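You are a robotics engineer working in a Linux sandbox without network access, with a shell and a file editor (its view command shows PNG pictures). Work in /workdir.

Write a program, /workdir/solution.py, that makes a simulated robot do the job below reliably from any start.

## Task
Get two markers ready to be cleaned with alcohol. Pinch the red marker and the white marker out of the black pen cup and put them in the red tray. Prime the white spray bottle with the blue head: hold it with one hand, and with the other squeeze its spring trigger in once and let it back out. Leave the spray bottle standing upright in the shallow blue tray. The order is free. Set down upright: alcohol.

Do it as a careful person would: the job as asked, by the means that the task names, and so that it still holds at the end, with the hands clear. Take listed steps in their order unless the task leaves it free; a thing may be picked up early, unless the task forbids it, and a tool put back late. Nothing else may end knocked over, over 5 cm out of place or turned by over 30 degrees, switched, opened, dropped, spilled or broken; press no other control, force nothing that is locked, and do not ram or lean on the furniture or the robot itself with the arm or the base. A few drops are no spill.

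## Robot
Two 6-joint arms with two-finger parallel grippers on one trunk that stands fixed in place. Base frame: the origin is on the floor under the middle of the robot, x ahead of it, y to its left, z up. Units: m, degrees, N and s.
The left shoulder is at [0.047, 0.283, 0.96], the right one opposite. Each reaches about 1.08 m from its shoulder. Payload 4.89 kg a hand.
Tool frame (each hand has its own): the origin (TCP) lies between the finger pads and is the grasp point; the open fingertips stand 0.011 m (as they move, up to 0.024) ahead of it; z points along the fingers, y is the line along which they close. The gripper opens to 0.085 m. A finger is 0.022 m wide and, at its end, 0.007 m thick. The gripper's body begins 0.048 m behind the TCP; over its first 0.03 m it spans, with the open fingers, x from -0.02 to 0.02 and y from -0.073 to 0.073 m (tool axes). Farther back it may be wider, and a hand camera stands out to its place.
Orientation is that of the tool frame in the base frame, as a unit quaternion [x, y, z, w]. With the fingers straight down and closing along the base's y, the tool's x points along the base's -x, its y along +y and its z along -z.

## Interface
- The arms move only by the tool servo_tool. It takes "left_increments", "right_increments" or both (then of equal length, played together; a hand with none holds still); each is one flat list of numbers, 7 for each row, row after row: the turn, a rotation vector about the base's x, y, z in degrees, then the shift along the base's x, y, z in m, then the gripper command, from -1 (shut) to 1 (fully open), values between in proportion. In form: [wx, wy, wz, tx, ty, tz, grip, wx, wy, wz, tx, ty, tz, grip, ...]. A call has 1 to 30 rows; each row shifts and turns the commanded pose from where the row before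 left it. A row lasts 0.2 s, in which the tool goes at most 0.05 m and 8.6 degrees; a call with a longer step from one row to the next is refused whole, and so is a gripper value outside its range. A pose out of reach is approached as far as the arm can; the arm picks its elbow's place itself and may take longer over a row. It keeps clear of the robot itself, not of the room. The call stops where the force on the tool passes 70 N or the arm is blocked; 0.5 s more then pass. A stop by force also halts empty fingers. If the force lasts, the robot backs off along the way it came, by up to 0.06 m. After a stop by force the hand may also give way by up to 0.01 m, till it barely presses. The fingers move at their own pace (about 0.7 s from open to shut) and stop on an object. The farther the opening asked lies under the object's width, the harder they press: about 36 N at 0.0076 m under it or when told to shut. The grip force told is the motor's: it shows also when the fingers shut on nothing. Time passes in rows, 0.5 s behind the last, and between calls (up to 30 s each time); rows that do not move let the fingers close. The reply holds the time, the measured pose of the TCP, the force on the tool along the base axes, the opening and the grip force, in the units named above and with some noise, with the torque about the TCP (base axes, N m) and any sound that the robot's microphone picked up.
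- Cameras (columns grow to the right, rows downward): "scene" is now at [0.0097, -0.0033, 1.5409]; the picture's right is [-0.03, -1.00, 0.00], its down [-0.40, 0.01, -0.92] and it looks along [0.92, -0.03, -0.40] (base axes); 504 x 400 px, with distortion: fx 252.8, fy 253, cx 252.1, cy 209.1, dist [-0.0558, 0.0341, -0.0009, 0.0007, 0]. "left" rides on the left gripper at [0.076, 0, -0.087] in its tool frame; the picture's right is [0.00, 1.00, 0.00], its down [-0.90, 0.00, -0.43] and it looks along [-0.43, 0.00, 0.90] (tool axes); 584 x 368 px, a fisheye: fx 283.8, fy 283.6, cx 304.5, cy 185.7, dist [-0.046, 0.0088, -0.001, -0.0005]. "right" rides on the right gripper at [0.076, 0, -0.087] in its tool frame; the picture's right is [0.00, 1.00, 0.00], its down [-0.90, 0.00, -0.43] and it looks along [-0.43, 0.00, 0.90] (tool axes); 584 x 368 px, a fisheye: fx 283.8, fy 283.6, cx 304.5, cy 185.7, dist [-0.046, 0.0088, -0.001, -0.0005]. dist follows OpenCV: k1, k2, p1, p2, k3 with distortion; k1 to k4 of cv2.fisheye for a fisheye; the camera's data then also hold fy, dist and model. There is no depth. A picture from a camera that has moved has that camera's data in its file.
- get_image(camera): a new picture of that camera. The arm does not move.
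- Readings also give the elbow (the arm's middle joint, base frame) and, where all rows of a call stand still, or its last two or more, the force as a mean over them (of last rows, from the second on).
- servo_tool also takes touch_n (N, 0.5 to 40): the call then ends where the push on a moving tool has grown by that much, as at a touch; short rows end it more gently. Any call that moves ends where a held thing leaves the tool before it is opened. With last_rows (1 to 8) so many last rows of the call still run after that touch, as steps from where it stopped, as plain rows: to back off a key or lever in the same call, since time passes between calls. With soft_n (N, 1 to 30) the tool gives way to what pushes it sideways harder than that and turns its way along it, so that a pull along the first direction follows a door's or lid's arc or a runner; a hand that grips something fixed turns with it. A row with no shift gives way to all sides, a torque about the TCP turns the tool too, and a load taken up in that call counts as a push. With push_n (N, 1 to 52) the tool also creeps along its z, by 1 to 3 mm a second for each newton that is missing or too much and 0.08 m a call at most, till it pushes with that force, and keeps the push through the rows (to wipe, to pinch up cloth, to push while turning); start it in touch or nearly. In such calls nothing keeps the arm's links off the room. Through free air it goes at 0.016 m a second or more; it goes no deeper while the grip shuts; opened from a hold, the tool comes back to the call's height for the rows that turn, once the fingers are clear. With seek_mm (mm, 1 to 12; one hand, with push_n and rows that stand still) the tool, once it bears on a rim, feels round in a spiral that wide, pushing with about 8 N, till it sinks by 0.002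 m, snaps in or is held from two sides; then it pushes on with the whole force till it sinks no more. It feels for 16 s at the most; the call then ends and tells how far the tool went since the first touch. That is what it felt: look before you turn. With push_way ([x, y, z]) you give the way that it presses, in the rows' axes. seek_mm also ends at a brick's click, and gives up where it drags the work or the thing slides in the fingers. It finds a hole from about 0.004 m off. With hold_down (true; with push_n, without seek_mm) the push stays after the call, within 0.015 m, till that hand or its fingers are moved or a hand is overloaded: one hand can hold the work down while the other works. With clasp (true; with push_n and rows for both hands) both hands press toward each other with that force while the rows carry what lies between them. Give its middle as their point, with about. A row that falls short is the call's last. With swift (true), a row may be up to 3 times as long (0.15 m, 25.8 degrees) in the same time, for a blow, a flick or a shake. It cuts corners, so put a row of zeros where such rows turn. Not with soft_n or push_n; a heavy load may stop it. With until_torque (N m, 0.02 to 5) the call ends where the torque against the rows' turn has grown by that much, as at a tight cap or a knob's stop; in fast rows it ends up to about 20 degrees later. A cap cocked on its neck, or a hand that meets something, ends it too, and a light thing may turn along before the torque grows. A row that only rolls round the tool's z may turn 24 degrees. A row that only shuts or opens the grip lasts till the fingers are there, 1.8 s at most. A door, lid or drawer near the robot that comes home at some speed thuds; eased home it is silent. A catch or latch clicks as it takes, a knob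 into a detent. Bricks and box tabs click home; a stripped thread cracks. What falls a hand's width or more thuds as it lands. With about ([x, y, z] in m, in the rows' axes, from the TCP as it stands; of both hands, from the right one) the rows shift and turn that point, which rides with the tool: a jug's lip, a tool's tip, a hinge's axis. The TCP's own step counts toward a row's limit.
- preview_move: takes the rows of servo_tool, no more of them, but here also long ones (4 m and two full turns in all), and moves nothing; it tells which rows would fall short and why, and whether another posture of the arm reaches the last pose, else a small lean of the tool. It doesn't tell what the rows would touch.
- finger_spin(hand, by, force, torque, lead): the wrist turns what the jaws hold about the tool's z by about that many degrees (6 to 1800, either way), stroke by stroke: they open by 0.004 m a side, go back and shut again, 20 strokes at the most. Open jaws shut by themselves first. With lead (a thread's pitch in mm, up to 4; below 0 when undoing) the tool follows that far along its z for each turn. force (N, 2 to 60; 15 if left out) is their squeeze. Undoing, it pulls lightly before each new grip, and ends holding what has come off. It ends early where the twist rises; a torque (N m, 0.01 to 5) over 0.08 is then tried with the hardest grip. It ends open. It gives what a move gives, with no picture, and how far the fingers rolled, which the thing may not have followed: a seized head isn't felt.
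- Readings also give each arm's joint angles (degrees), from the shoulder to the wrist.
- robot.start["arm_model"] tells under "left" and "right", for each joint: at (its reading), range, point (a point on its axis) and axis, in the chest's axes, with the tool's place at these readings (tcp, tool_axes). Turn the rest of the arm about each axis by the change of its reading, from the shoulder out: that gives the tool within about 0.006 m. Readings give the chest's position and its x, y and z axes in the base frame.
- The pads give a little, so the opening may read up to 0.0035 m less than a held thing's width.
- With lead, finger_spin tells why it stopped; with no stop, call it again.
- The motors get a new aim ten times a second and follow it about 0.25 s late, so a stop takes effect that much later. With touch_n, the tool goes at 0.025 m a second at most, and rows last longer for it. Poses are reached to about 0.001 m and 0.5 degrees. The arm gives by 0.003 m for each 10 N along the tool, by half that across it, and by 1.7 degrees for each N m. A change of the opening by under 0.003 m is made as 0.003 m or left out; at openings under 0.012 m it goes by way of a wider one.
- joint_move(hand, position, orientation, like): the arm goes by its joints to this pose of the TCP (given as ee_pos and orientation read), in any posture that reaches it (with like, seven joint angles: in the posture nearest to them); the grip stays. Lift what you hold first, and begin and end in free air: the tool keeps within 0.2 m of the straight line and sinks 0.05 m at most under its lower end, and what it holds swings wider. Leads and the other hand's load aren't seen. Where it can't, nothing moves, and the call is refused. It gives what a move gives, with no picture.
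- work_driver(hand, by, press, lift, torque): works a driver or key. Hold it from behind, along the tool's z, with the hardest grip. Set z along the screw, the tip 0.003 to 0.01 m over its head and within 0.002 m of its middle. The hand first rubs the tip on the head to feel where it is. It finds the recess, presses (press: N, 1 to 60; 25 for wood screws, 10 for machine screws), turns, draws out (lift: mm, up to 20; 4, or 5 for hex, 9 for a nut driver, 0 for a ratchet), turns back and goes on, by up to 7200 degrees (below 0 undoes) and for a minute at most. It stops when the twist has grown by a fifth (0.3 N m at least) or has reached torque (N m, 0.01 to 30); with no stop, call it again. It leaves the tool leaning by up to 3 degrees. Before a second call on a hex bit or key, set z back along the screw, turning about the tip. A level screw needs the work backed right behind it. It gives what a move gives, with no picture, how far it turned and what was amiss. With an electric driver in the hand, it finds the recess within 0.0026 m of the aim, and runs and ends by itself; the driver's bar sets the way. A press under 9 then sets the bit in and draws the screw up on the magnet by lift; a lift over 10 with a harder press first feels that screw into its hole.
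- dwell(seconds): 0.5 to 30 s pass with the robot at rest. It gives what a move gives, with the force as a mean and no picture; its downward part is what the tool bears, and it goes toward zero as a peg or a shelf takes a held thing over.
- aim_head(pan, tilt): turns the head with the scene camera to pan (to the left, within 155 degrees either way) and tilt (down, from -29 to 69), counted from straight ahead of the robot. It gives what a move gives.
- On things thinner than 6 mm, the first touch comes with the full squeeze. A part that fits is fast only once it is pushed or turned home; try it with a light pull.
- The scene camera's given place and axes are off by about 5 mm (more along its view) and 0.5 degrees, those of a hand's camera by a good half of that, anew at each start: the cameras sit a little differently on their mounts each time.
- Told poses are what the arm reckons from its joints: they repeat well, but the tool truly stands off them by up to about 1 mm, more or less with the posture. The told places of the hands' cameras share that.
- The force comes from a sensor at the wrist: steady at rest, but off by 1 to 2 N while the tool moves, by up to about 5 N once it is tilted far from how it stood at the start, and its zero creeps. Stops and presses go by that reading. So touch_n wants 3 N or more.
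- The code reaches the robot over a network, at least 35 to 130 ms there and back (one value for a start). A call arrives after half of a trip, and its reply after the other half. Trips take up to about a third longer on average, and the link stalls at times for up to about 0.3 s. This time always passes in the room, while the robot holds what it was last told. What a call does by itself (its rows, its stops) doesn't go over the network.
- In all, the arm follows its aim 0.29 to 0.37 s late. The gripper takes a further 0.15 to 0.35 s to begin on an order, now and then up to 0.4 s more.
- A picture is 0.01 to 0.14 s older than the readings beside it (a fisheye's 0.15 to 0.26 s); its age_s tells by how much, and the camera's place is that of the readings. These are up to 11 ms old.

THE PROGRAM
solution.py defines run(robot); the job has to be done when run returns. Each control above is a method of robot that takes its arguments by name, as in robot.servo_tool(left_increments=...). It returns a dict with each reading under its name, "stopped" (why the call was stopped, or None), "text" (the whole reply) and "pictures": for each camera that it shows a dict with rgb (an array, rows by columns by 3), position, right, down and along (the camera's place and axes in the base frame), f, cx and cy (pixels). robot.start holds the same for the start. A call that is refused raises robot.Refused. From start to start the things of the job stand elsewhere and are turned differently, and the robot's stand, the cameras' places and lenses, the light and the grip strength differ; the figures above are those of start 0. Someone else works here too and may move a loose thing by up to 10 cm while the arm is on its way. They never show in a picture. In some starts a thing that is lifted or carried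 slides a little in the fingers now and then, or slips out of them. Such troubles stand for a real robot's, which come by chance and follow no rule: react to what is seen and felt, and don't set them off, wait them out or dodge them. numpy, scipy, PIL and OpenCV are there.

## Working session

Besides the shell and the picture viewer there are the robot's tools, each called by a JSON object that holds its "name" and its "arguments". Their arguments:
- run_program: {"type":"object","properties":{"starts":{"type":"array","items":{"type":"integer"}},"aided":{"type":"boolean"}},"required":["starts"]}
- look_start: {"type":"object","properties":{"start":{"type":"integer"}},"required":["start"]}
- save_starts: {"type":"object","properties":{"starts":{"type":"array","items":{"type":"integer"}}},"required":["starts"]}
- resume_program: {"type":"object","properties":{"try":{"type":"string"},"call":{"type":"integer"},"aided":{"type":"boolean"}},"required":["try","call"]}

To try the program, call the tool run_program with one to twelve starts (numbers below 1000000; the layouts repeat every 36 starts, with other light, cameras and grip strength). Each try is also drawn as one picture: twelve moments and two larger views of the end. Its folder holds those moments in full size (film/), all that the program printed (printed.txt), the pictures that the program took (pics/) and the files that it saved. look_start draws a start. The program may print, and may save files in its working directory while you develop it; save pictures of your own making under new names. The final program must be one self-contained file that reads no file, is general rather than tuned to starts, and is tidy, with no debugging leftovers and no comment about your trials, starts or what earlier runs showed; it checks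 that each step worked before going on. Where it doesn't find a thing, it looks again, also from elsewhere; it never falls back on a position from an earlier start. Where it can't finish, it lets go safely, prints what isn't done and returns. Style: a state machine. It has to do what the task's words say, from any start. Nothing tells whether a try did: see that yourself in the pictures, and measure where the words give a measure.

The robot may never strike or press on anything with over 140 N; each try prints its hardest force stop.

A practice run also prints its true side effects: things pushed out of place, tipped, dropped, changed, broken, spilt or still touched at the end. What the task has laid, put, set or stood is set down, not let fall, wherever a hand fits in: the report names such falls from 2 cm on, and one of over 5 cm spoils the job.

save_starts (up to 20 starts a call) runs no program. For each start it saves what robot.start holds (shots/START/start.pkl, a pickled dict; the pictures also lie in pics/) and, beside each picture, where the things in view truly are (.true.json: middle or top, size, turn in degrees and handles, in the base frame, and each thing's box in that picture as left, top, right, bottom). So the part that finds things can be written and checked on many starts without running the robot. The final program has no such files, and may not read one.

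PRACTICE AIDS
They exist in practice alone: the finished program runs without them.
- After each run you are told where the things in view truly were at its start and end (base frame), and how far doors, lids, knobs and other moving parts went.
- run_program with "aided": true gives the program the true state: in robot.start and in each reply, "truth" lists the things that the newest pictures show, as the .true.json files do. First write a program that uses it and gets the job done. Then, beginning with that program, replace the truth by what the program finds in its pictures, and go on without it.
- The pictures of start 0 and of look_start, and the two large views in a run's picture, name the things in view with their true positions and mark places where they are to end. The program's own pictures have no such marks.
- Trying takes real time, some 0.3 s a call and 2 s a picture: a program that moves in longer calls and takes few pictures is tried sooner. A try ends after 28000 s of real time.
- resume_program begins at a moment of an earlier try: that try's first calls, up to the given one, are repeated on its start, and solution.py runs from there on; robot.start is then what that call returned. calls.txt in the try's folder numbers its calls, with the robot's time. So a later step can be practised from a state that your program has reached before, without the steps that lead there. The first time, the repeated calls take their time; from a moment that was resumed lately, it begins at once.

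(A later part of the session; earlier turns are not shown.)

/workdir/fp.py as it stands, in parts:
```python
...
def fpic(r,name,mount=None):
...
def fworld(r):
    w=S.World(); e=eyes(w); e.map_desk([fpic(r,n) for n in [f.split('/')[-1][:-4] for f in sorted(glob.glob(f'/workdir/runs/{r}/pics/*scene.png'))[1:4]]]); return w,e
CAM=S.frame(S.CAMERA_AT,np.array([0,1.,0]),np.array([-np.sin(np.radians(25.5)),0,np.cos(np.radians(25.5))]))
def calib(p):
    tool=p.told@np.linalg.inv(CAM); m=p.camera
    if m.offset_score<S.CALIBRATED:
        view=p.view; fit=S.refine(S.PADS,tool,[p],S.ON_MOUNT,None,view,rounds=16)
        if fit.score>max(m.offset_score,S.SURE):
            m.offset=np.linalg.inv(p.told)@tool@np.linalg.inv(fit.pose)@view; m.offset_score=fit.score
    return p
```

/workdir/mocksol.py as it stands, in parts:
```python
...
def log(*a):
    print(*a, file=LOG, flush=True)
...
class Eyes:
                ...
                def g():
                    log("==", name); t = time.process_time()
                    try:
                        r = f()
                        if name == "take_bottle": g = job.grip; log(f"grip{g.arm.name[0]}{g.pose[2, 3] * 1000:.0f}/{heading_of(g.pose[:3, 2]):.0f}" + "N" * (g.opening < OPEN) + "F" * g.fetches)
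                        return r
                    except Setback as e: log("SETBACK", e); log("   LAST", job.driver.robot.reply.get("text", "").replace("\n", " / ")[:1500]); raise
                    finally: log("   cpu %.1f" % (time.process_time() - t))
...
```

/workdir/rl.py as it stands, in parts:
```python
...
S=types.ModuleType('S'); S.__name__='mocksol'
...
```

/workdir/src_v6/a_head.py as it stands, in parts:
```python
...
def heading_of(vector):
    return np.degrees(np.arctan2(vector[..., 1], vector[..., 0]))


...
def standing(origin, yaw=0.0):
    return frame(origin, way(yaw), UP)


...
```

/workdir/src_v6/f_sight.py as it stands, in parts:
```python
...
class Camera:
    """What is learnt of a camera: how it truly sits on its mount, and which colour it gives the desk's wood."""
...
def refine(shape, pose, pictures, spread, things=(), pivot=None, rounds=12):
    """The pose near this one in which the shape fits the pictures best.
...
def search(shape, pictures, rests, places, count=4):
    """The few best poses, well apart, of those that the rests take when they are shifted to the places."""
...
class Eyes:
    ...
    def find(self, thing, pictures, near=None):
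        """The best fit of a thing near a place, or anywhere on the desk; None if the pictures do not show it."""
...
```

```bash
cd /workdir; cat src/f_sight.py | sed -n 215,383p; sed -n 150,278p src/a_head.py
```

```text
def grid(middle, radius, spacing, z=DESK):
    """Places on a level disc."""
    x, y = combinations(*[np.arange(-radius, radius + 1e-9, spacing)] * 2)
    return triple(middle[0] + x, middle[1] + y, z)[np.hypot(x, y) <= radius]


def upright_rests(count, span=360):
    return standing(np.zeros(3), np.arange(count) * span / count)


def leaning_rests(tilts, count, span=360):
    """Poses of a marker that leans by these angles, with its foot on the floor."""
    heading, tilt = combinations(np.arange(count) * span / count, tilts)
    axis = way(heading, tilt - 90.0)
    origin = axis * MARKER_HALF * np.where(tilt[:, None] < 45, 1, UP)
    return frame(origin + MARKER_RADIUS * np.sin(np.radians(tilt))[:, None] * UP, way(heading, tilt), axis)


class Eyes:
    """Takes pictures and keeps the world's things up to date with them."""

    def __init__(self, robot, world):
        self.robot, self.world = robot, world
        self.cameras = {name: Camera() for name in ("scene", "left", "right")}

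    def shoot(self, name):
        """A new picture. Where it shows the open fingers' pads, they tell how the camera sits on its hand."""
        arms, camera = self.world.arms, self.cameras[name]
        picture = Picture(self.robot.get_image(camera=name)["pictures"][name], camera, [arm.cloud() for arm in arms])
        for arm in arms:
            if arm.name == name and arm.width > OPEN - 0.001 and camera.offset_score < CALIBRATED:
                view = picture.view
                fit = refine(PADS, arm.pose, [picture], ON_MOUNT, None, view, rounds=16)
                if fit.score > max(camera.offset_score, SURE):
                    camera.offset = np.linalg.inv(picture.told) @ arm.pose @ np.linalg.inv(fit.pose) @ view
                    camera.offset_score = fit.score
        return picture

    def map_desk(self, pictures):
        points = Desk.POINTS.reshape(-1, 3)
        bare = np.zeros(Desk.POINTS.shape[:2], bool)
        for picture in pictures:
            wood = picture.sample(picture.colours["wood"], picture.project(Desk.POINTS)) > 0.5
            wood[wood] = picture.shows(points[wood.ravel()])
            bare |= wood
        labels = ndimage.label(ndimage.binary_opening(bare, iterations=2))[0]
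        if not labels.any():
            raise Setback("the desk is not in sight")
        bare &= ndimage.binary_dilation(labels == np.bincount(labels[labels > 0]).argmax(), iterations=2)
        bearing, reach = heading_of(Desk.POINTS).astype(int) // 2 + 90, np.linalg.norm(Desk.POINTS[..., :2], axis=-1)
        edge = np.full(181, np.inf)
        np.minimum.at(edge, bearing[bare], reach[bare])
        self.world.desk = Desk(reach >= ndimage.grey_opening(edge, 7)[bearing], bare)

    def fit(self, thing, pictures, spread, pose=None, pivot=None):
        pose = thing.pose if pose is None else pose
        return refine(thing.shape, pose, pictures, spread, self.world.measured(thing), pivot)

    def kinds(self, thing, places):
        """The ways in which a thing may rest at these places: its poses at the origin, the places, and their spread."""
        world = self.world
        if thing.shape is CUP:
            return [(upright_rests(1), places, ROUND)]
        if thing.shape.load is None:
            return [(upright_rests(15, 180), places, FLAT)]
        places = world.floor(places)
        if thing.shape is BOTTLE:
            lying = [upright_rests(45) @ rest for rest in BOTTLE_LYING]
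            level = [(rests, places, FLAT) for rests in (upright_rests(18), *lying)]
            return level + [(np.vstack(lying)[::2], places, FREE)]
        kinds = [(leaning_rests([90], 18, 180), places, FLAT), (leaning_rests([78], 24), places, FREE)]
        if np.any(world.cup.surrounds(places)):
            feet = world.floor(grid(world.cup.place, CUP_RADIUS - 0.01, 0.003))
            kinds[:0] = [(leaning_rests([0], 1), feet, ROUND), (leaning_rests([5, 20, 35], 12), feet, FREE)]
        return kinds

    def possible(self, thing, pose):
        """Whether a marker or the bottle can have this pose without reaching into something else."""
        if thing.shape.load is None:
            return True
        centres, radii = placed(pose, thing.shape.load[:, :3]), thing.shape.load[:, 3]
        others = [*self.world.measured(thing), self.world.desk]
        return all(np.min(other.distance(centres) - radii) > -0.004 for other in others)

    def find(self, thing, pictures, near=None):
        """The best fit of a thing near a place, or anywhere on the desk; None if the pictures do not show it."""
        desk, fits = self.world.desk, []
        if near is None:
            places = grid(np.zeros(2), REACH, 0.01)
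            places = places[desk.read(desk.beyond, places) < 0.03]
            for miss in thing.misses:
                places = places[np.linalg.norm(places - miss, axis=1) > 0.08]
        else:
            places = grid(near, NEAR, 0.005)
        for rests, spots, spread in self.kinds(thing, places):
            for pose in search(thing.shape, pictures, rests, spots):
                fit = self.fit(thing, pictures, spread, pose)
                if fit.score > FOUND and self.possible(thing, fit.pose):
                    fits.append((fit.score * fit.shown ** 0.5 * (0.8 if spread is FREE else 1), fit))
            if any(fit.score > SURE for _, fit in fits):
                break
        return max(fits, key=lambda pair: pair[0])[1] if fits else None

    def locate(self, thing, pictures):
        if fit := self.find(thing, pictures):
            self.world.put(thing, fit.pose, ROUGH)

    def measure(self, thing, pictures):
        if fit := self.find(thing, pictures, thing.place):
            self.world.put(thing, fit.pose, 0.0)
            thing.score, thing.misses = fit.score, []
            if thing is self.world.blue_tray:
                self.find_figures(pictures)

    def find_figures(self, pictures):
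        world, tray = self.world, self.world.blue_tray
        places = grid(tray.place, BLUE_HALF[0], 0.003)
        world.figures = []
        for pose in search(FIGURE, pictures, upright_rests(1), world.floor(places[tray.surrounds(places)]), count=6):
            figure = Thing("figure", FIGURE, pose)
            fit = self.fit(figure, pictures, ROUND)
            stands_free = all(other.distance(fit.pose[:3, 3] + 0.01 * UP) > 0.01 for other in world.measured(None))
            if fit.score * fit.shown > 0.17 and stands_free:
                figure.pose = fit.pose
                world.figures.append(figure)

    def has_moved(self, thing, pictures, tolerance):
        """Whether the pictures show that a thing has left its place. From close by, a vessel has to show plainly."""
        least = min(PLAIN, 0.7 * thing.score) if thing in self.world.vessels and pictures[0].fisheye else GONE
        fit = self.fit(thing, pictures, FLAT)
        shift, sight = fit.pose[:3, 3] - thing.place, unit((thing.place - pictures[0].position) * [1, 1, 0])
        shift -= 0.5 * (shift @ sight) * sight
        return fit.shown > 0.15 and (fit.score < least or np.linalg.norm(shift) > tolerance)

    def fit_hold(self, arm, pictures, seeds, spread):
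        """The best fit of the held thing near these poses; the spread's z is along its slide, y across the pads."""
        across, fits = np.cross([0, 1, 0], arm.slide_way), []
        for pose in seeds:
            turned_tool = pose @ np.linalg.inv(arm.hold)
            pivot = frame(arm.pose[:3, 3], turned_tool[:3, :3] @ across, turned_tool[:3, :3] @ arm.slide_way)
            fits.append(self.fit(arm.held, pictures, spread, pose, pivot))
        return max(fits, key=lambda fit: fit.score * fit.shown ** 0.5)

    def swung_seeds(self, arm, side_views):
        """For each turn about the fingers' closing line, the best pose of the held thing anywhere between them."""
        slide, depth = combinations(np.arange(0, 0.11, 0.004), np.arange(-0.056, 0.025, 0.004))
        steps = slide[:, None] * arm.slide_way + depth[:, None] * unit(UP - arm.slide_way[2] * arm.slide_way)
        tools = arm.pose @ twist(np.arange(-40, 41, 10.0)[:, None] * [0, 0, 0, 0, 1, 0])
        return [pose for tool in tools
                for pose in search(arm.held.shape, side_views, [tool @ arm.hold], steps @ tool[:3, :3].T, count=1)]

    def find_slid(self, arm, own_view, side_views):
        """The pose of the held thing if the pictures show that it has slid in the fingers, else None."""
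        thing, pictures, down = arm.held, [own_view, *side_views], arm.pose[:3, :3] @ arm.slide_way
        here = self.fit(thing, pictures, FREE / 4)
        seeds = [shifted(thing.pose, slide * down) for slide in (0, 0.02, 0.04, 0.065, 0.09)]
        slid = self.fit_hold(arm, pictures, seeds, SLIDING)
        spread = SWINGING + SPINNING * (thing.shape is BOTTLE and arm.width < 2 * BODY_HALF[1] - 0.004)
        swung = self.fit_hold(arm, pictures, [thing.pose, slid.pose, *self.swung_seeds(arm, side_views)], spread)
        if swung.score > max(here.score + BETTER, slid.score + BETTER, FOUND):
            pose = swung.pose
        elif slid.score > max(here.score + BETTER, FOUND):
            pose = shifted(thing.pose, (slid.pose[:3, 3] - thing.place) @ down * down)
        else:
            return None
        return pose if thing.shape.offset(pose, thing.pose) > 0.004 else None


    """The corners of a round part, from pairs of radius and height."""
    return np.vstack([ring((radius, radius), radius, z) for radius, z in profile])


def boxed(half, corner, *profile):
    """The corners of a part with a rounded rectangle for a plan, from pairs of inset and height."""
    return np.vstack([ring(np.subtract(half, inset), max(corner - inset, 0.002), z) for inset, z in profile])


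def slab(outline, half_width):
    return np.array([(x, y, z) for x, z in outline for y in (-half_width, half_width)])


def marker_shape(colour):
    return Shape([rod(MARKER_RADIUS, -MARKER_HALF, MARKER_HALF)],
                 [Part(colour, turned((0.0064, -MARKER_HALF), (0.0064, MARKER_HALF)), 72)],
                 balls([0], [0], np.linspace(-0.069, 0.069, 24), MARKER_RADIUS))


def tray_shape(colour, half, height):
    return Shape([Prism(half, TRAY_CORNER, 0, height, wall=TRAY_WALL)],
                 [Part(colour, boxed(half, TRAY_CORNER, (0.003, 0), (0, height)), 64)])


MARKER_RADIUS, MARKER_HALF = 0.007, 0.075
CUP_RADIUS, CUP_HEIGHT = 0.045, 0.095
BOTTLE_HALF, BODY_HALF, BODY_CORNER, NECK_RADIUS = 0.106, (0.033, 0.025), 0.007, 0.015
FIGURE_RADIUS, FIGURE_HEIGHT = 0.017, 0.052
RED_HALF, BLUE_HALF = (0.100, 0.065), (0.120, 0.070)
TRAY_CORNER, TRAY_WALL, TRAY_FLOOR = 0.018, 0.004, 0.004

# A marker's origin is its middle and its z runs along it. The other things have theirs in the middle of the foot.
CUP = Shape([rod(CUP_RADIUS, 0, CUP_HEIGHT, wall=0.004)],
            [Part("black", turned((CUP_RADIUS, 0), (CUP_RADIUS, CUP_HEIGHT)), 48)])
FIGURE = Shape([rod(FIGURE_RADIUS, 0, FIGURE_HEIGHT)],
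               [Part("grey", turned((0.017, 0), (0.017, 0.005), (0.009, 0.015)), 24),
                Part("grey", turned((0.0135, 0.035), (0.0135, 0.048)), 16)])
TRUNK = Shape([Prism((0.14, 0.14), 0.08, 0, 1.65)])
# The bottle's x runs toward the nozzle.
NOZZLE = Shape([Prism((0.0055, 0.009), 0.002, 0.192, 0.210, 0.0535)])
BOTTLE = Shape([Prism(BODY_HALF, BODY_CORNER, 0, 0.103), rod(NECK_RADIUS, 0.1, 0.18),
                Prism((0.050, 0.012), 0.002, 0.179, 0.212, 0.009), Prism((0.011, 0.012), 0.002, 0.168, 0.18, -0.029),
                Prism((0.006, 0.007), 0.002, 0.142, 0.186, 0.041)],
               [Part("blue", slab([(-0.033, 0.200), (-0.024, 0.209), (0.042, 0.212), (0.045, 0.209), (0.045, 0.190),
                                   (0.012, 0.181), (-0.017, 0.179), (-0.038, 0.179)], 0.012), 48),
                Part("blue", slab([(-0.040, 0.170), (-0.037, 0.168), (-0.017, 0.179), (-0.033, 0.200)], 0.012), 12),
                Part("white", boxed(BODY_HALF, BODY_CORNER, (0.003, 0), (0, 0.005), (0, 0.09), (0.006, 0.102)), 32),
                Part("white", turned((NECK_RADIUS, 0.124), (NECK_RADIUS, 0.167)), 12)],
               np.vstack([balls([-0.022, 0, 0.022], [-0.014, 0.014], [0.012, 0.04, 0.065, 0.09], 0.013),
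                          balls([0], [0], [0.125, 0.155], 0.018), balls([0.041], [0], [0.15, 0.17], 0.008),
                          balls([-0.022, 0, 0.022, 0.042], [0], [0.196], 0.018)]), [NOZZLE])
# The bottle may lie on either side, on its back or on its nozzle.
BOTTLE_LYING = [frame(triple(0, 0, BODY_HALF[1]), way(side), way(0)) for side in (90, -90)]
BOTTLE_LYING += [frame(triple(0, 0, BODY_HALF[0]), way(0, side - rise), way(0, -rise))
                 for side, rise in ((-90, 2.4), (90, 7.4))]


class Thing:
    """A thing on the desk. Its pose is None while it is not found, and its doubt tells how far off that may be."""

    def __init__(self, name, shape, pose=None, doubt=0.0):
        self.name, self.shape, self.pose, self.doubt = name, shape, pose, doubt
        self.score, self.misses = 0.0, []  # How well it fitted when measured, and where it was looked for in vain.

    @property
    def measured(self):
        return self.pose is not None and not self.doubt

    @property
    def place(self):
        return self.pose[:3, 3]

    @property
    def middle(self):
        return np.mean(self.bounds(), axis=0)

    @property
    def upright(self):
        return self.pose[2, 2] > 0.99

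    @property
    def lowest(self):
        return self.bounds()[0][2] + self.doubt

    def local(self, points):
        return (points - self.place) @ self.pose[:3, :3]

    def bounds(self):
        corners = placed(self.pose, self.shape.corners)
        return corners.min(axis=0) - self.doubt, corners.max(axis=0) + self.doubt

    def surrounds(self, points):
        """Which points lie, seen from above, within the rim of this tray or cup."""
        return self.pose is not None and rim_distance(self.local(points), *self.shape.prisms[0][:2]) < 0

    def distance(self, points):
        points = self.local(points)
        nearest = np.inf
        for prism in self.shape.prisms:
            side = rim_distance(points - [prism.x, 0, 0], prism.half, prism.corner)
            if prism.wall:
                side = np.abs(side + prism.wall / 2) - prism.wall / 2
            end = np.maximum(prism.low - points[..., 2], points[..., 2] - prism.high)
            outside = np.hypot(np.maximum(side, 0), np.maximum(end, 0))
            nearest = np.minimum(nearest, outside + np.minimum(np.maximum(side, end), 0))
        return nearest - self.doubt


class Desk:
    """A map of the desk: its edge, the bare wood, and the rest of its top, where low clutter may lie."""
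    CELL, CLUTTER = 0.01, 0.025
    CORNER = np.array([-0.5, -1.6])
    POINTS = triple(*np.meshgrid(CORNER[0] + CELL * np.arange(210), CORNER[1] + CELL * np.arange(320),
                                 indexing="ij"), DESK)

    def __init__(self, top, bare):
        self.beyond = self.CELL * (ndimage.distance_transform_edt(~top) - ndimage.distance_transform_edt(top))
        self.room = self.CELL * ndimage.distance_transform_edt(bare)
        self.clutter = self.CLUTTER * ndimage.binary_dilation(~bare & (self.beyond < -0.02), iterations=4)

    def read(self, layer, points):
        cell = np.rint((points[..., :2] - self.CORNER) / self.CELL).astype(int)
        return layer[np.clip(cell[..., 0], 0, layer.shape[0] - 1), np.clip(cell[..., 1], 0, layer.shape[1] - 1)]

    def distance(self, points, wary=False):
        beyond, above = self.read(self.beyond, points), points[..., 2] - DESK - wary * self.read(self.clutter, points)
        return np.where(beyond > 0, np.hypot(beyond, np.maximum(above, 0)), above)
```

```bash
cd /workdir; cat > t.py <<'E'
from fp import *
r='035_start119'; w,e=fworld(r); c={k:S.Camera() for k in ('scene','left','right')}
calls=[l.split() for l in open(f'runs/{r}/calls.txt') if l[0].isdigit()]
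gi=[l for l in calls if l[3]=='get_image']
pics=sorted(f.split('/')[-1][:-4] for f in glob.glob(f'runs/{r}/pics/*.png') if '000_' not in f)
print(len(gi),len(pics))
for l,n in zip(gi,pics):
    if 150<int(n[:3])<215:
        p=fpic(r,n,c[n[4:]]); t=p.told@np.linalg.inv(CAM)
        print(l[0],l[1],n,t[:3,3].round(3),t[:3,2].round(2))
for names in (['182_right','183_left'],['194_right','195_left','201_right'],['205_right','206_left']):
    ps=[calib(fpic(r,n,c[n[4:]])) if 'right' in n else fpic(r,n,c['left']) for n in names]
    t=[p for p,n in zip(ps,names) if 'left' in n][0].told@np.linalg.inv(CAM)
    best=None
    for dz in np.arange(0.06,0.15,0.01):
        pose=S.standing(t[:3,3]-dz*S.UP+0.008*t[:3,2],S.heading_of(t[:3,2]))
        f=S.refine(S.BOTTLE,pose,ps,S.FREE,None,None)
        if best is None or f.score>best.score: best=f
    print(names,'tcp',t[:3,3].round(3),'foot',best.pose[:3,3].round(3),best.pose[:3,2].round(2),round(best.score,2))
    w.blue_tray.pose=None; g=e.find(w.blue_tray,ps); print('  tray',None if g is None else g.pose[:2,3].round(3))
E
timeout 500 python3 t.py 2>&1 | tail -30; sed -n 150,172p runs/035_start119/calls.txt | cut -c1-40 | paste - - - 
```

```text
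72 72
122 349.4 153_scene [0.078 0.004 1.432] [ 0.99  0.02 -0.17]
124 354.1 155_left [0.567 0.121 1.215] [ 0.82 -0.47 -0.34]
128 368.6 160_left [0.71  0.203 1.215] [-0.   -0.94 -0.33]
133 388.3 166_left [0.567 0.001 1.251] [ 0.83  0.22 -0.51]
138 407.7 171_left [0.602 0.043 1.125] [ 1.   -0.04  0.  ]
147 437.5 182_right [ 0.618 -0.016  1.236] [0.87 0.49 0.  ]
148 437.7 183_left [0.697 0.055 1.165] [ 0.5  -0.87  0.01]
158 481.2 194_right [ 0.47  -0.296  1.27 ] [ 0.99 -0.   -0.16]
159 481.4 195_left [ 0.731 -0.286  1.193] [ 0.46 -0.89 -0.  ]
164 500.0 201_right [ 0.658 -0.432  1.326] [ 0.39  0.66 -0.65]
167 515.0 205_right [ 0.647 -0.413  1.329] [ 0.38  0.66 -0.65]
168 515.1 206_left [ 0.718 -0.27   1.236] [ 0.57 -0.82  0.  ]
172 529.3 210_scene [0.078 0.004 1.432] [ 0.99  0.02 -0.17]
174 534.5 212_right [ 0.646 -0.413  1.374] [ 0.38  0.66 -0.65]
175 534.6 213_left [ 0.717 -0.269  1.282] [ 0.57 -0.82  0.  ]
['182_right', '183_left'] tcp [0.697 0.055 1.165] foot [0.703 0.052 1.091] [-0.02 -0.    1.  ] 0.36
  tray [ 0.728 -0.298]
['194_right', '195_left', '201_right'] tcp [ 0.731 -0.286  1.193] foot [ 0.741 -0.293  1.073] [ 0.01 -0.03  1.  ] 0.45
  tray [ 0.768 -0.4  ]
['205_right', '206_left'] tcp [ 0.718 -0.27   1.236] foot [ 0.729 -0.281  1.117] [-0.   -0.02  1.  ] 0.45
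  tray [ 0.768 -0.4  ]
150 449.2 s servo_tool	151 451.9 s servo_tool	152 456.1 s servo_tool
153 459.6 s servo_tool	154 464.1 s servo_tool	155 472.7 s servo_tool
156 476.4 s servo_tool	157 481.1 s servo_tool	158 481.2 s get_image
159 481.4 s get_image	160 488.9 s servo_tool	161 492.4 s servo_tool
162 494.3 s joint_move	163 499.9 s servo_tool	164 500.0 s get_image
165 512.7 s servo_tool	166 514.8 s servo_tool	167 515.0 s get_image
168 515.1 s get_image	169 523.7 s servo_tool	170 528.0 s servo_tool
171 529.2 s aim_head	172 529.3 s get_image	
```

```bash
cd /workdir; cat lg.sh; ls runs | wc -l; ls runs/*/log.txt | wc -l; cat build.sh; ls src; sed -n 1,200p src/z_dev.py 2>/dev/null | head -120
```

```text
#!/bin/bash
# lg.sh RUN [pattern]: the notable lines of the logs
for d in runs/$1_start*; do echo "#### $d"; grep -v "^  \[" $d/log.txt | grep -v "^        \|cpu\|== choose\|== survey\|LAST" | grep -E "${2:-.}" | cut -c1-${3:-190}; done
140
103
#!/bin/bash
cd /workdir
CORE="src/a_head.py src/b_arm.py src/c_world.py src/d_plan.py src/e_drive.py src/f_sight.py src/g_job.py"
case $1 in
mock) cat $CORE dev/logged.py dev/truth_eyes.py dev/tail.py > mocksol.py;;
dev) cat $CORE dev/logged.py dev/watch.py dev/tail.py $2 > solution.py;;
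final) cat $CORE > solution.py;;
esac
a_head.py
b_arm.py
c_world.py
d_plan.py
e_drive.py
f_sight.py
g_job.py
```

```bash
cd /workdir; grep -h "spray\|bottle" runs/0[23]*/log.txt | grep -i "slid\|slip" | cut -c1-150 | head -40; echo; sed -n 150,200p runs/034_start1019/log.txt | cut -c1-190
```

```text
  * hold slide 0 here 0.34 slid 0.34 swung 0.35 dist [0.37, 0.15] spray bottle [0.828, -0.155, 1.114] z[1.0, 0.03, 0.0] y92 - ERR [2, 0, 0] off 4
SETBACK the spray bottle slipped out of the right hand
  * hold slide 0 here 0.43 slid 0.43 swung 0.45 dist [0.66, 0.13] spray bottle [0.724, -0.527, 1.115] z[0.02, -1.0, 0.0] y1 - ERR [1, 0, -1] off 1
  * hold slide 0 here 0.57 slid 0.57 swung 0.58 dist [0.23, 0.11] spray bottle [0.7, -0.19, 1.09] z[-0.0, 0.0, 1.0] y30 - ERR [-4, -2, 5] off 8
  * hold slide 0 here 0.60 slid 0.61 swung 0.63 dist [0.62, 0.11] spray bottle [0.847, -0.432, 1.119] z[-0.0, -0.0, 1.0] y32 - ERR [-3, -2, 5] off 7
  * hold slide 0 here 0.46 slid 0.46 swung 0.47 dist [0.23, 0.11] spray bottle [0.61, 0.05, 1.09] z[-0.0, -0.0, 1.0] y60 - ERR [0, 2, 0] off 2
  * hold slide 6 here 0.49 slid 0.55 swung 0.55 dist [0.48, 0.12] spray bottle [0.686, -0.254, 1.114] z[0.0, -0.0, 1.0] y51 - ERR [-1, 2, -1] off 2
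  * hold slide 0 here 0.56 slid 0.59 swung 0.59 dist [0.47, 0.38, 0.11] spray bottle [0.686, -0.254, 1.12] z[0.0, -0.0, 1.0] y51 - ERR [-1, 2, 5] off 
  * hold slide 0 here 0.52 slid 0.54 swung 0.55 dist [0.3, 0.11] spray bottle [0.687, -0.254, 1.179] z[0.0, -0.0, 1.0] y51 - ERR [0, 1, 5] off 6
  * hold slide 0 here 0.54 slid 0.55 swung 0.55 dist [0.29, 0.15] spray bottle [0.637, -0.232, 1.119] z[0.0, 0.0, 1.0] y58 - ERR [2, 1, 1] off 4
  * hold slide 0 here 0.55 slid 0.55 swung 0.55 dist [0.29, 0.15] spray bottle [1.002, -0.026, 1.089] z[-0.0, 0.0, 1.0] y45 - ERR [1, 0, 0] off 2
  * hold slide 0 here 0.55 slid 0.55 swung 0.55 dist [0.22, 0.11] spray bottle [0.789, -0.13, 1.09] z[0.0, 0.0, 1.0] y45 - ERR [1, 1, -1] off 2
  * hold slide 0 here 0.52 slid 0.52 swung 0.52 dist [0.47, 0.11] spray bottle [0.77, -0.454, 1.119] z[0.0, 0.0, 1.0] y-23 - ERR [-1, -1, 0] off 5
  * hold slide 0 here 0.59 slid 0.59 swung 0.59 dist [0.37, 0.15] spray bottle [1.028, -0.132, 1.089] z[0.0, 0.0, 1.0] y28 - ERR [0, 1, 0] off 1
  * hold slide 27 here 0.11 slid 0.43 swung 0.43 dist [0.24, 0.12] spray bottle [0.85, -0.07, 1.063] z[0.0, 0.0, 1.0] y60 - ERR [0, 1, 0] off 2
  * hold slide 26 here 0.08 slid 0.49 swung 0.49 dist [0.24, 0.3, 0.12] spray bottle [0.85, -0.069, 1.064] z[0.0, 0.0, 1.0] y60 - ERR [0, 1, 1] off 2
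  * hold slide 0 here 0.45 slid 0.45 swung 0.45 dist [0.28, 0.12] spray bottle [0.85, -0.069, 1.064] z[0.0, 0.0, 1.0] y60 - ERR [0, 1, 1] off 2
  * hold slide 0 here 0.50 slid 0.50 swung 0.51 dist [0.22, 0.11] spray bottle [0.85, -0.071, 1.09] z[0.0, 0.0, 1.0] y60 - ERR [-1, -2, 1] off 3
  * hold slide 0 here 0.53 slid 0.54 swung 0.56 dist [0.47, 0.11] spray bottle [0.734, -0.301, 1.119] z[-0.0, -0.0, 1.0] y-26 - ERR [-4, 2, 7] off 9
  * hold slide 0 here 0.48 slid 0.46 swung 0.48 dist [0.29, 0.11] spray bottle [0.834, -0.139, 1.09] z[-0.01, -0.0, 1.0] y99 - ERR [0, 1, 0] off 1
  * hold slide 0 here 0.59 slid 0.59 swung 0.60 dist [0.23, 0.11] spray bottle [0.7, -0.16, 1.09] z[-0.0, -0.0, 1.0] y30 - ERR [1, 1, 0] off 2
  * hold slide 0 here 0.58 slid 0.57 swung 0.58 dist [0.48, 0.11] spray bottle [0.831, -0.438, 1.12] z[-0.0, 0.0, 1.0] y25 - ERR [2, 1, 0] off 3
  * hold slide 31 here 0.14 slid 0.50 swung 0.50 dist [0.24, 0.13] spray bottle [0.76, 0.019, 1.059] z[0.0, 0.0, 1.0] y-45 - ERR [3, -2, 0] off 4
  * hold slide 31 here 0.13 slid 0.49 swung 0.49 dist [0.24, 0.38, 0.13] spray bottle [0.76, 0.019, 1.059] z[0.0, 0.0, 1.0] y-45 - ERR [4, -3, 0] off 
  * hold slide 0 here 0.49 slid 0.48 swung 0.49 dist [0.29, 0.13] spray bottle [0.76, 0.02, 1.059] z[0.0, 0.0, 1.0] y-45 - ERR [4, -3, 0] off 5
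  * hold slide 0 here 0.53 slid 0.54 swung 0.54 dist [0.23, 0.11] spray bottle [0.76, -0.13, 1.089] z[-0.0, 0.0, 1.0] y30 - ERR [1, 1, 0] off 2
  * hold slide 0 here 0.49 slid 0.49 swung 0.49 dist [0.48, 0.11] spray bottle [0.836, -0.353, 1.119] z[-0.0, 0.0, 1.0] y-42 - ERR [1, 0, 0] off 2
  * hold slide 6 here 0.47 slid 0.52 swung 0.50 dist [0.48, 0.11] spray bottle [0.836, -0.354, 1.184] z[-0.0, 0.0, 1.0] y-42 - ERR [1, 0, 5] off 6
  * hold slide 6 here 0.50 slid 0.55 swung 0.55 dist [0.48, 0.63, 0.11] spray bottle [0.836, -0.353, 1.184] z[-0.0, 0.0, 1.0] y-42 - ERR [2, 0, 5] off
  * hold slide 0 here 0.42 slid 0.44 swung 0.45 dist [0.48, 0.11] spray bottle [0.81, -0.379, 1.119] z[0.0, -0.0, 1.0] y-42 - ERR [2, 0, 13] off 13
  * hold slide 0 here 0.53 slid 0.52 swung 0.53 dist [0.23, 0.1] spray bottle [0.73, -0.25, 1.09] z[-0.0, 0.01, 1.0] y45 - ERR [1, 0, 1] off 2
  * hold slide 0 here 0.56 slid 0.56 swung 0.56 dist [0.29, 0.11] spray bottle [0.682, -0.034, 1.119] z[0.0, 0.0, 1.0] y70 - ERR [0, 0, 1] off 2
  * hold slide 0 here 0.45 slid 0.42 swung 0.43 dist [0.3, 0.1] spray bottle [0.777, -0.188, 1.091] z[0.0, 0.01, 1.0] y66 - ERR [2, 0, 1] off 3
  * hold slide 0 here 0.50 slid 0.50 swung 0.51 dist [0.23, 0.11] spray bottle [0.61, -0.31, 1.09] z[0.0, 0.0, 1.0] y15 - ERR [2, 0, 0] off 3
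  * hold slide 0 here 0.54 slid 0.54 swung 0.54 dist [0.37, 0.11] spray bottle [0.729, -0.305, 1.119] z[-0.0, -0.0, 1.0] y-12 - ERR [2, 0, 0] off 4
  * hold slide 0 here 0.54 slid 0.53 swung 0.53 dist [0.37, 0.11] spray bottle [0.729, -0.305, 1.179] z[-0.0, -0.0, 1.0] y-12 - ERR [2, -1, 0] off 4
  * hold slide 64 here 0.11 slid 0.18 swung 0.60 dist [0.5, 0.16] spray bottle [0.79, -0.372, 1.084] z[0.32, 0.03, 0.95] y3 - ERR [-2, 0, -2] off 3
  * hold slide 63 here 0.05 slid 0.20 swung 0.61 dist [0.5, 0.51, 0.16] spray bottle [0.793, -0.372, 1.084] z[0.3, 0.03, 0.95] y3 - ERR [0, 0, -3] off
  * hold slide 0 here 0.52 slid 0.52 swung 0.52 dist [0.3, 0.16] spray bottle [0.793, -0.372, 1.083] z[0.3, 0.03, 0.95] y3 - ERR [-1, 0, -2] off 2
  * hold slide 0 here 0.57 slid 0.54 swung 0.56 dist [0.37, 0.11] spray bottle [0.798, -0.369, 1.119] z[-0.0, -0.0, 1.0] y3 - ERR [2, 0, 0] off 3

  [77] servo_tool t=220.5 [('l', 7)] L[0.3371, 0.3555, 1.4574] 0.04/0.1 R[0.3379, -0.3556, 1.4575] 0.0851/0.1 
  [78] servo_tool t=226.1 [('l', 24)] L[0.7492, 0.1795, 1.2116] 0.04/0.1 R[0.3379, -0.3556, 1.4574] 0.0851/0.1 
  [79] get_image left
  * moved? red marker False 0.78/0.51 d1
  * moved? pen cup False 0.65/0.75 d5
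  [80] servo_tool t=230.4 [('l', 16)] L[0.8107, 0.1792, 1.177] 0.04/0.0 R[0.3379, -0.3556, 1.4575] 0.0851/0.1 
  [81] servo_tool t=233.2 [('l', 7)] L[0.8107, 0.1792, 1.177] 0.0136/39.1 R[0.3379, -0.3556, 1.4575] 0.0851/0.0 
        marker pe [0.824, 0.179, 1.129] y0.0 t0 
  [82] servo_tool t=236.7 [('l', 14)] L[0.811, 0.1791, 1.3143] 0.0136/38.4 R[0.3379, -0.3556, 1.4575] 0.0851/0.1 
        marker pe [0.825, 0.179, 1.266] y0.0 t0  | HOLD [0, 0, 1] F[-0.6, -1.8, 2.1]
   cpu 0.3
== lay_marker
  [83] servo_tool t=242.5 [('r', 22)] L[0.8109, 0.1793, 1.3145] 0.0136/38.9 R[0.7206, -0.1289, 1.307] 0.0851/0.1 
        marker pe [0.825, 0.179, 1.267] y0.0 t0  | HOLD [0, 0, 1] F[-0.8, -1.4, 2.5]
  [84] servo_tool t=245.3 [('l', 10)] L[0.848, 0.2938, 1.3142] 0.0136/38.7 R[0.7205, -0.129, 1.307] 0.0851/0.0 
        marker pe [0.862, 0.293, 1.266] y0.0 t0  | HOLD [0, -1, 1] F[-0.9, -2.5, 2.4]
  [85] servo_tool t=249.6 [('l', 18)] L[0.7672, 0.3123, 1.2223] 0.0136/38.7 R[0.7205, -0.1291, 1.307] 0.0851/0.0 
        marker pe [0.776, 0.343, 1.185] y-28.0 t53  | HOLD [-1, 0, 1] F[-0.2, -1.5, 1.5]
  [86] servo_tool t=254.0 [('l', 18)] L[0.6929, 0.3291, 1.136] 0.0136/38.9 R[0.7205, -0.1291, 1.307] 0.0851/0.1 
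        marker pe [0.721, 0.366, 1.122] y-40.0 t89  | HOLD [-2, 0, 0] F[-0.3, 0.0, 1.3]
  [87] get_image right
  [88] get_image left
  * hold slide 0 here 0.50 slid 0.51 swung 0.51 dist [0.63, 0.13] red marker [0.722, 0.367, 1.123] z[-0.61, -0.79, -0.0] y85 - ERR [1, 1, 1] off 2
  * moved? red tray False 0.88/0.72 d4
  [89] servo_tool t=259.7 [('l', 10)] L[0.6911, 0.3281, 1.093] 0.0136/38.8 R[0.7205, -0.1291, 1.307] 0.0851/0.0 
        marker pe [0.72, 0.364, 1.079] y-41.0 t89  | HOLD [-2, 1, 0] F[-0.3, -0.7, 1.5]
  [90] servo_tool t=262.2 [('l', 15)] L[0.6911, 0.3277, 1.0816] 0.0136/39.1 R[0.7205, -0.1291, 1.307] 0.0851/0.0 stopped in row 9 (left hand): the force on the tool changed by as much as was
        marker pe [0.72, 0.364, 1.067] y-41.0 t89  | HOLD [-2, 1, 1] F[-0.5, -0.3, 2.4]
  [91] servo_tool t=263.9 [('l', 5)] L[0.6911, 0.3277, 1.0816] 0.0136/38.9 R[0.7205, -0.1291, 1.307] 0.0851/0.1 
        HOLD [-2, 1, 1] F[-0.6, -0.5, 1.6]
  [92] servo_tool t=266.5 [('l', 7)] L[0.6911, 0.3278, 1.0816] 0.0232/0.0 R[0.7205, -0.1291, 1.307] 0.0851/0.0 
        marker pe [0.72, 0.364, 1.061] y-41.0 t89 
  [93] servo_tool t=268.9 [('l', 8)] L[0.6915, 0.3282, 1.1371] 0.0232/0.0 R[0.7205, -0.1291, 1.307] 0.0851/0.1 
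   cpu 3.3
== survey
  [94] servo_tool t=274.7 [('l', 25)] L[0.337, 0.356, 1.4575] 0.0232/0.0 R[0.7205, -0.129, 1.307] 0.0851/0.0 
  [95] servo_tool t=279.9 [('r', 22)] L[0.3371, 0.356, 1.4575] 0.0232/0.1 R[0.3376, -0.3556, 1.4578] 0.0851/0.1 
  [96] aim_head t=281.0 [] L[0.3371, 0.356, 1.4575] 0.0232/0.0 R[0.3377, -0.3555, 1.4578] 0.0851/0.1 
  [97] get_image scene
  * moved? spray bottle True 0.67/0.89 d41
  * locate spray bottle [0.942, 0.242, 1.05] z[0.0, 0.0, 1.0] y72 0.68/0.89 ERR [35, 27, 0] off 48
  * moved? red tray False 0.77/1.00 d25
  * moved? pen cup False 0.94/1.00 d27
  * moved? blue tray False 0.69/1.00 d24
   cpu 1.6
== choose
   cpu 0.0
== measure
  [98] servo_tool t=285.7 [('l', 7)] L[0.3371, 0.356, 1.4575] 0.0851/0.1 R[0.3377, -0.3555, 1.4578] 0.0851/0.1 
  [99] servo_tool t=290.5 [('l', 20)] L[0.8492, 0.3045, 1.2963] 0.0851/0.2 R[0.3376, -0.3556, 1.4578] 0.0851/0.1 
  [100] get_image left
```

```bash
cd /workdir; cat > wd.py <<'E'
import re,glob,collections
import numpy as np
pat=re.compile(r'\[(\d+)\] (\w+) t=([\d.]+) .*L\[(.*?)\] ([\d.-]+)/([\d.-]+) R\[(.*?)\] ([\d.-]+)/([\d.-]+)(.*)')
holds=[]
for f in sorted(glob.glob('runs/*/log.txt')):
    cur={0:None,1:None}; last=None
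    for l in open(f):
        m=pat.search(l)
        if m:
            for h in (0,1):
                w,F=float(m[5+3*h]),float(m[6+3*h])
                if F>15:
                    if cur[h] is None: cur[h]=[]; holds.append((f[5:-8],h,cur[h]))
                    cur[h].append([int(m[1]),w,None,m[10].strip()[:40]])
                else: cur[h]=None
        elif 'HOLD' in l:
            v=eval(re.search(r'HOLD (\[.*?\])',l)[1])
            for h in (0,1):
                if cur[h]: cur[h][-1][2]=v
H=[h for h in holds if len(h[2])>3]
print(len(H))
for kind,sel in (('marker',lambda w:w<0.02),('bottle',lambda w:w>=0.02)):
    hs=[h for h in H if sel(h[2][0][1])]
    d=np.array([h[2][0][1]-min(r[1] for r in h[2]) for h in hs])*1000
    print(kind,len(hs),np.histogram(d,[0,.25,.5,1,1.5,2,3,5,8,100])[0])
    for h,x in zip(hs,d):
        big=max([np.linalg.norm(r[2]) for r in h[2] if r[2]] or [0])
        if kind=='bottle' and (x>0.6 or big>20) or kind=='marker' and 0.6<x<8:
            out=[];pw=pv=None
            for c,w,v,s in h[2]:
                if pw is None or abs(w-pw)>0.0004 or (v and pv and np.linalg.norm(np.subtract(v,pv))>8): out.append(f"{c}:{w*1000:.1f}{v or ''}{'!' if 'held' in s or 'left' in s[25:] else ''}"); pw=w
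                pv=v or pv
            print(' ',h[0],' '.join(out)[:170])
E
python3 wd.py
```

```text
417
marker 212 [160  35  10   0   0   0   0   1   6]
  017_start80 43:14.1 44:13.4[-1, -1, 1]
  017_start80 128:6.7[-60, -32, 15] 132:0.0
bottle 205 [162  20  14   3   0   0   0   2   4]
  008_start16 83:50.6 91:49.9[-1, 0, 0]
  010_start49 109:50.2 116:50.2[-32, 0, 7] 122:50.2[0, 0, 0]
  012_start49 145:50.2 153:50.2[2, 0, 2]
  012_start55 144:49.9 158:49.9[-39, 0, 9] 159:28.7[-95, -6, 20]! 160:24.1[-96, 2, 24] 168:24.1[-2, 2, -2]
  013_start68 113:50.8 130:29.6[-85, 3, -43]!
  013_start68 173:50.1
  013_start69 108:66.0 114:66.0[36, 0, 20]
  014_start68 131:29.6[-85, 3, -44] 148:30.0[7, 0, -31] 158:29.6[0, -1, -2]
  014_start68 195:50.1 206:50.1[1, 1, 2]
  015_start70 179:66.5 191:66.1[1, 0, -1]
  015_start74 108:66.0 114:43.5[-42, -1, 7]! 123:43.5[1, -1, 7] 124:29.2[-22, -2, 9]! 134:29.2[2, -3, 2]
  015_start74 189:50.0 200:50.7[-38, 0, 19]
  015_start75 108:52.8 119:51.6[-1, -1, -2]
  016_start81 155:52.5 164:51.6
  016_start86 108:50.4 113:43.6
  016_start87 110:50.8 122:50.0
  017_start84 173:50.0 181:50.8[31, 0, 25]
  017_start84 204:50.0 210:50.0[-40, -1, 5] 216:50.0[-1, -1, -1]
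  017_start87 110:50.8 122:50.0[-1, 0, 4]
  018_start80 152:66.6 157:65.9[4, 0, 3]
  019_start92 322:50.8 333:50.0[-1, 1, 1]
  019_start94 184:50.1 195:50.1[1, 3, 5]
  019_start94 288:31.6[-57, 3, -34] 299:31.6[1, 4, 0]
  019_start94 329:50.1 338:50.1[0, 4, 4]
  020_start93 248:66.0 249:0.0[-14, 26, 41]!
  024_start92 196:50.4 207:50.0[-1, 1, -1]
  024_start95 123:50.4 134:50.8[0, 1, -4]
  024_start96 137:50.6 149:49.9[-2, 0, 0]
  024_start97 216:50.1 226:50.1[3, 0, 1]
  034_start101 134:50.0 139:44.5[-41, -1, 5] 145:44.5[1, 0, -1] 148:44.0[1, 0, -1] 149:43.5[0, 1, -1]
  034_start101 211:67.3 218:66.0[-10, -1, 0]
  034_start1019 117:30.7 124:30.7[0, 2, -1]
  034_start1040 112:51.2 117:50.8[0, -1, -2] 124:50.0[0, -2, 0]
```

```bash
cd /workdir; cat src/b_arm.py; grep -n "SAG" src/*.py dev/*.py *.py | grep -v "^solution\|^mocksol" | cut -c1-170
```

```text
# ---------------------------------------------------------------- the arms

OPEN = 0.085
MOUNT = np.array([0.06, 0.42, 0.96])
UPPER_ARM, FOREARM, SIDE_STEP, WRIST, HAND = 0.425, 0.392, 0.134, 0.100, 0.242
JOINT_RANGE = np.array([[-120, 120], [-60, 100], [10, 155], [-62, 268], [-170, 170], [-171, 171]], float)
WRIST_LOCK = 12.0
# How far the hand may swing to the side before it meets the forearm, by the angles of the other two wrist joints.
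FOLD_BY_TIP = [-65, 5, 25, 45, 65, 220, 245, 270], [10, 114, 130, 144, 155, 155, 142, 130]
FOLD_BY_ROLL = [15, 25, 85, 105], [155, 142, 142, 155]
CAMERA_AT, CAMERA_TILT = np.array([0.076, 0.0, -0.087]), 25.5
PAD_BALLS, INNER_BALLS = 30, 18

# An arm has two postures. With the wrist flipped, the hand lies level close over the desk, its camera on top.
REST = {False: np.array([-15.0, -10, 45, 35, 90, 0]), True: np.array([-15.0, -10, 60, -40, -90, 0])}
GATE = {False: np.array([-35.0, -10, 60, 0, 25, 0]), True: np.array([-35.0, -10, 60, 0, -25, 0])}


def fingertip(width):
    """How far the fingertips stand ahead of the TCP at this opening."""
    return np.sqrt(0.0571 ** 2 - (width / 2 - 0.005) ** 2) - 0.032


def hand_balls(width):
    """Balls that fill the hand, in the tool frame: fingers, palm, camera and barrel."""
    tip, sides = fingertip(width), np.array([-1, 1])
    knuckle = np.array([0.050 + 0.13 * width, -0.068 - 0.2 * width])
    links = np.linspace([width / 2 + 0.013, tip - 0.045], knuckle, 4)
    pads = balls([-0.007, 0, 0.007], sides * (width / 2 + 0.004), tip - np.linspace(0.004, 0.034, 5), 0.004)
    return np.vstack([pads,
                      *[balls([-0.009, 0.009], sides * y, [z], 0.011) for y, z in links],
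                      balls([0], [-0.03, 0, 0.03], [-0.068, -0.092], 0.020),
                      [[0.082, 0, -0.102, 0.023], [0.052, 0, -0.117, 0.014]],
                      balls([0], [0], np.linspace(-0.262, -0.128, 6), 0.044)])


def joint_room(joints):
    """How far the joints are from their ends, from a locked wrist, and from folding the hand onto the arm."""
    tip, side, roll = np.split(joints[..., 3:], 3, axis=-1)
    fold = np.minimum(np.interp(np.where(side < 0, 190 - tip, tip), *FOLD_BY_TIP),
                      np.interp(np.sign(side) * roll % 180, *FOLD_BY_ROLL))
    return np.concatenate([joints - JOINT_RANGE[:, 0], JOINT_RANGE[:, 1] - joints,
                           np.abs(side) - WRIST_LOCK, fold - np.abs(side)], axis=-1)


def strain(joints):
    """A cost that grows as the joints run out of room."""
    return np.nan_to_num(np.sum(np.maximum(1 - joint_room(joints) / 20, 0) ** 2, axis=-1), nan=np.inf)


class Cloud:
    """An obstacle made of balls."""

    def __init__(self, centres, radii):
        self.centres, self.radii = centres, radii

    def bounds(self):
        return (self.centres - self.radii[:, None]).min(axis=0), (self.centres + self.radii[:, None]).max(axis=0)

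    def distance(self, points):
        return (cdist(points, self.centres) - self.radii).min(axis=1)


class Arm:
    """The model and the last readings of one arm. The right arm is the mirror image of the left."""

    def __init__(self, name):
        self.name = name
        self.mirror = np.array([1.0, 1.0 if name == "left" else -1.0, 1.0])
        self.mount = MOUNT * self.mirror
        self.joints = self.pose = self.width = None
        self.asked_width = OPEN
        self.held = self.held_width = None
        self.hold = self.slide_way = None  # How the held thing sits, and which way it may slide, in the tool frame.

    def update(self, reply):
        reading = {key[len(self.name) + 1:]: value for key, value in reply.items() if key.startswith(self.name)}
        axes = Rotation.from_quat(reading["orientation"]).as_matrix()
        self.pose = frame(np.array(reading["ee_pos"]), axes[:, 0], axes[:, 2])
        self.joints = np.delete(reading["joint angles"], 2)
        self.width = reading["grip_width"]
        if self.held:
            self.held.pose = self.pose @ self.hold

    @property
    def flipped(self):
        return bool(self.joints[4] < 0)

    @property
    def load(self):
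        return load_balls(self.held.shape, self.hold) if self.held else None

    def chain(self, joints):
        """The tool pose, and the links as (from, to, radius, number of balls), for rows of joint angles."""
        swing, lean, bend, tip, side, roll = np.moveaxis(np.asarray(joints, float), -1, 0)
        across = way(90 - swing)
        upper, fore, link, down = (way(-swing, angle) for angle in
                                   (lean - 90, lean + bend - 90, lean + bend - tip, lean + bend - tip + 90))
        side, roll = np.radians(side)[..., None], np.radians(roll)[..., None]
        z = np.sin(side) * down - np.cos(side) * across
        x = np.sin(roll) * np.cross(z, link) - np.cos(roll) * link
        elbow = MOUNT + UPPER_ARM * upper
        end = elbow + FOREARM * fore
        wrist = end - SIDE_STEP * across
        links = [(MOUNT + 0.12 * upper - 0.138 * across, elbow - 0.138 * across, 0.056, 7),
                 (elbow - 0.155 * across, elbow - 0.01 * across, 0.062, 4),
                 (elbow - 0.007 * across, end - 0.007 * across, 0.046, 10),
                 (end + 0.012 * across, wrist, 0.047, 5),
                 (wrist - 0.02 * link, wrist + WRIST * link, 0.047, 4)]
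        tool = frame((wrist + WRIST * link + HAND * z) * self.mirror, x * self.mirror, z * self.mirror)
        return tool, [(a * self.mirror, b * self.mirror, radius, count) for a, b, radius, count in links]

    def forward(self, joints):
        return self.chain(joints)[0]

    def inverse(self, pose, flipped):
        """The joint angles for tool poses in this posture; NaN where there are none."""
        x, z, origin = (pose[..., :3, column] * self.mirror for column in (0, 2, 3))
        centre = origin - HAND * z - MOUNT
        sign = -1 if flipped else 1
        with np.errstate(invalid="ignore"):
            heading = heading_of(centre) + np.degrees(np.arcsin(SIDE_STEP / np.hypot(centre[..., 0], centre[..., 1])))
            ahead, across = way(heading), way(heading + 90)
            side = sign * np.arccos(np.clip(-dot(z, across), -1, 1))
            slope = np.degrees(np.arctan2(sign * dot(z, ahead), sign * z[..., 2])) - 180
            link = way(heading, slope)
            wrist = centre - WRIST * link
            out, up = dot(wrist, ahead), wrist[..., 2]
            bend = np.arccos((out ** 2 + up ** 2 - UPPER_ARM ** 2 - FOREARM ** 2) / (2 * UPPER_ARM * FOREARM))
            lean = np.arctan2(out, up) - np.arctan2(FOREARM * np.sin(bend), UPPER_ARM + FOREARM * np.cos(bend))
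            tip = (np.degrees(lean + bend) - slope + 77) % 360 - 77
            roll = np.arctan2(dot(x, np.cross(z, link)), -dot(x, link))
            joints = np.stack([-heading, *np.degrees([lean, bend]), tip, *np.degrees([side, roll])], axis=-1)
            return np.where(np.all(joint_room(joints) > 0, axis=-1, keepdims=True), joints, np.nan)

    def body(self, joints, width, load=None):
        """Centres and radii of the balls that fill the links, the hand and its load, and how many are the links'."""
        tool, links = self.chain(joints)
        hand = hand_balls(width) if load is None else np.vstack([hand_balls(width), load])
        centres = [np.linspace(a, b, count, axis=-2) for a, b, _, count in links]
        radii = np.concatenate([np.full(count, radius) for _, _, radius, count in links])
        return np.concatenate(centres + [placed(tool, hand[:, :3])], axis=-2), np.append(radii, hand[:, 3]), len(radii)

    def cloud(self, joints=None, width=None, load=None):
        """The room that the arm takes up, as it stands or at rows of joint angles."""
        joints = np.atleast_2d(self.joints if joints is None else joints)
        centres, radii, _ = self.body(joints, self.width if width is None else width, load)
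        return Cloud(centres.reshape(-1, 3), np.tile(radii, len(joints)))


def load_balls(shape, hold):
    return np.column_stack([placed(hold, shape.load[:, :3]), shape.load[:, 3]])


src/c_world.py:5:SAG = 0.025  # A load may slide down in the fingers, so it is carried that much higher over other things.
src/c_world.py:125:        how = dict(load=arm.load, partner=self.other(arm).cloud(), sag=SAG)
src/d_plan.py:106:        lift = (DESK + CUP_HEIGHT + SAG + 0.022 - marker.lowest) * UP
t4.py:11:        print('FAIL',a.name,a.joints,g,a.pose[:3,3],poses[0][:3,3],w.clearance(a,[a.joints,g],load=a.load,sag=S.SAG,partner=w.other(a).cloud()),file=sys.stderr)
t4.py:12:        print(np.column_stack([J.round(),w.clearance(a,J,load=a.load,sag=S.SAG)]),file=sys.stderr); raise SystemExit
```

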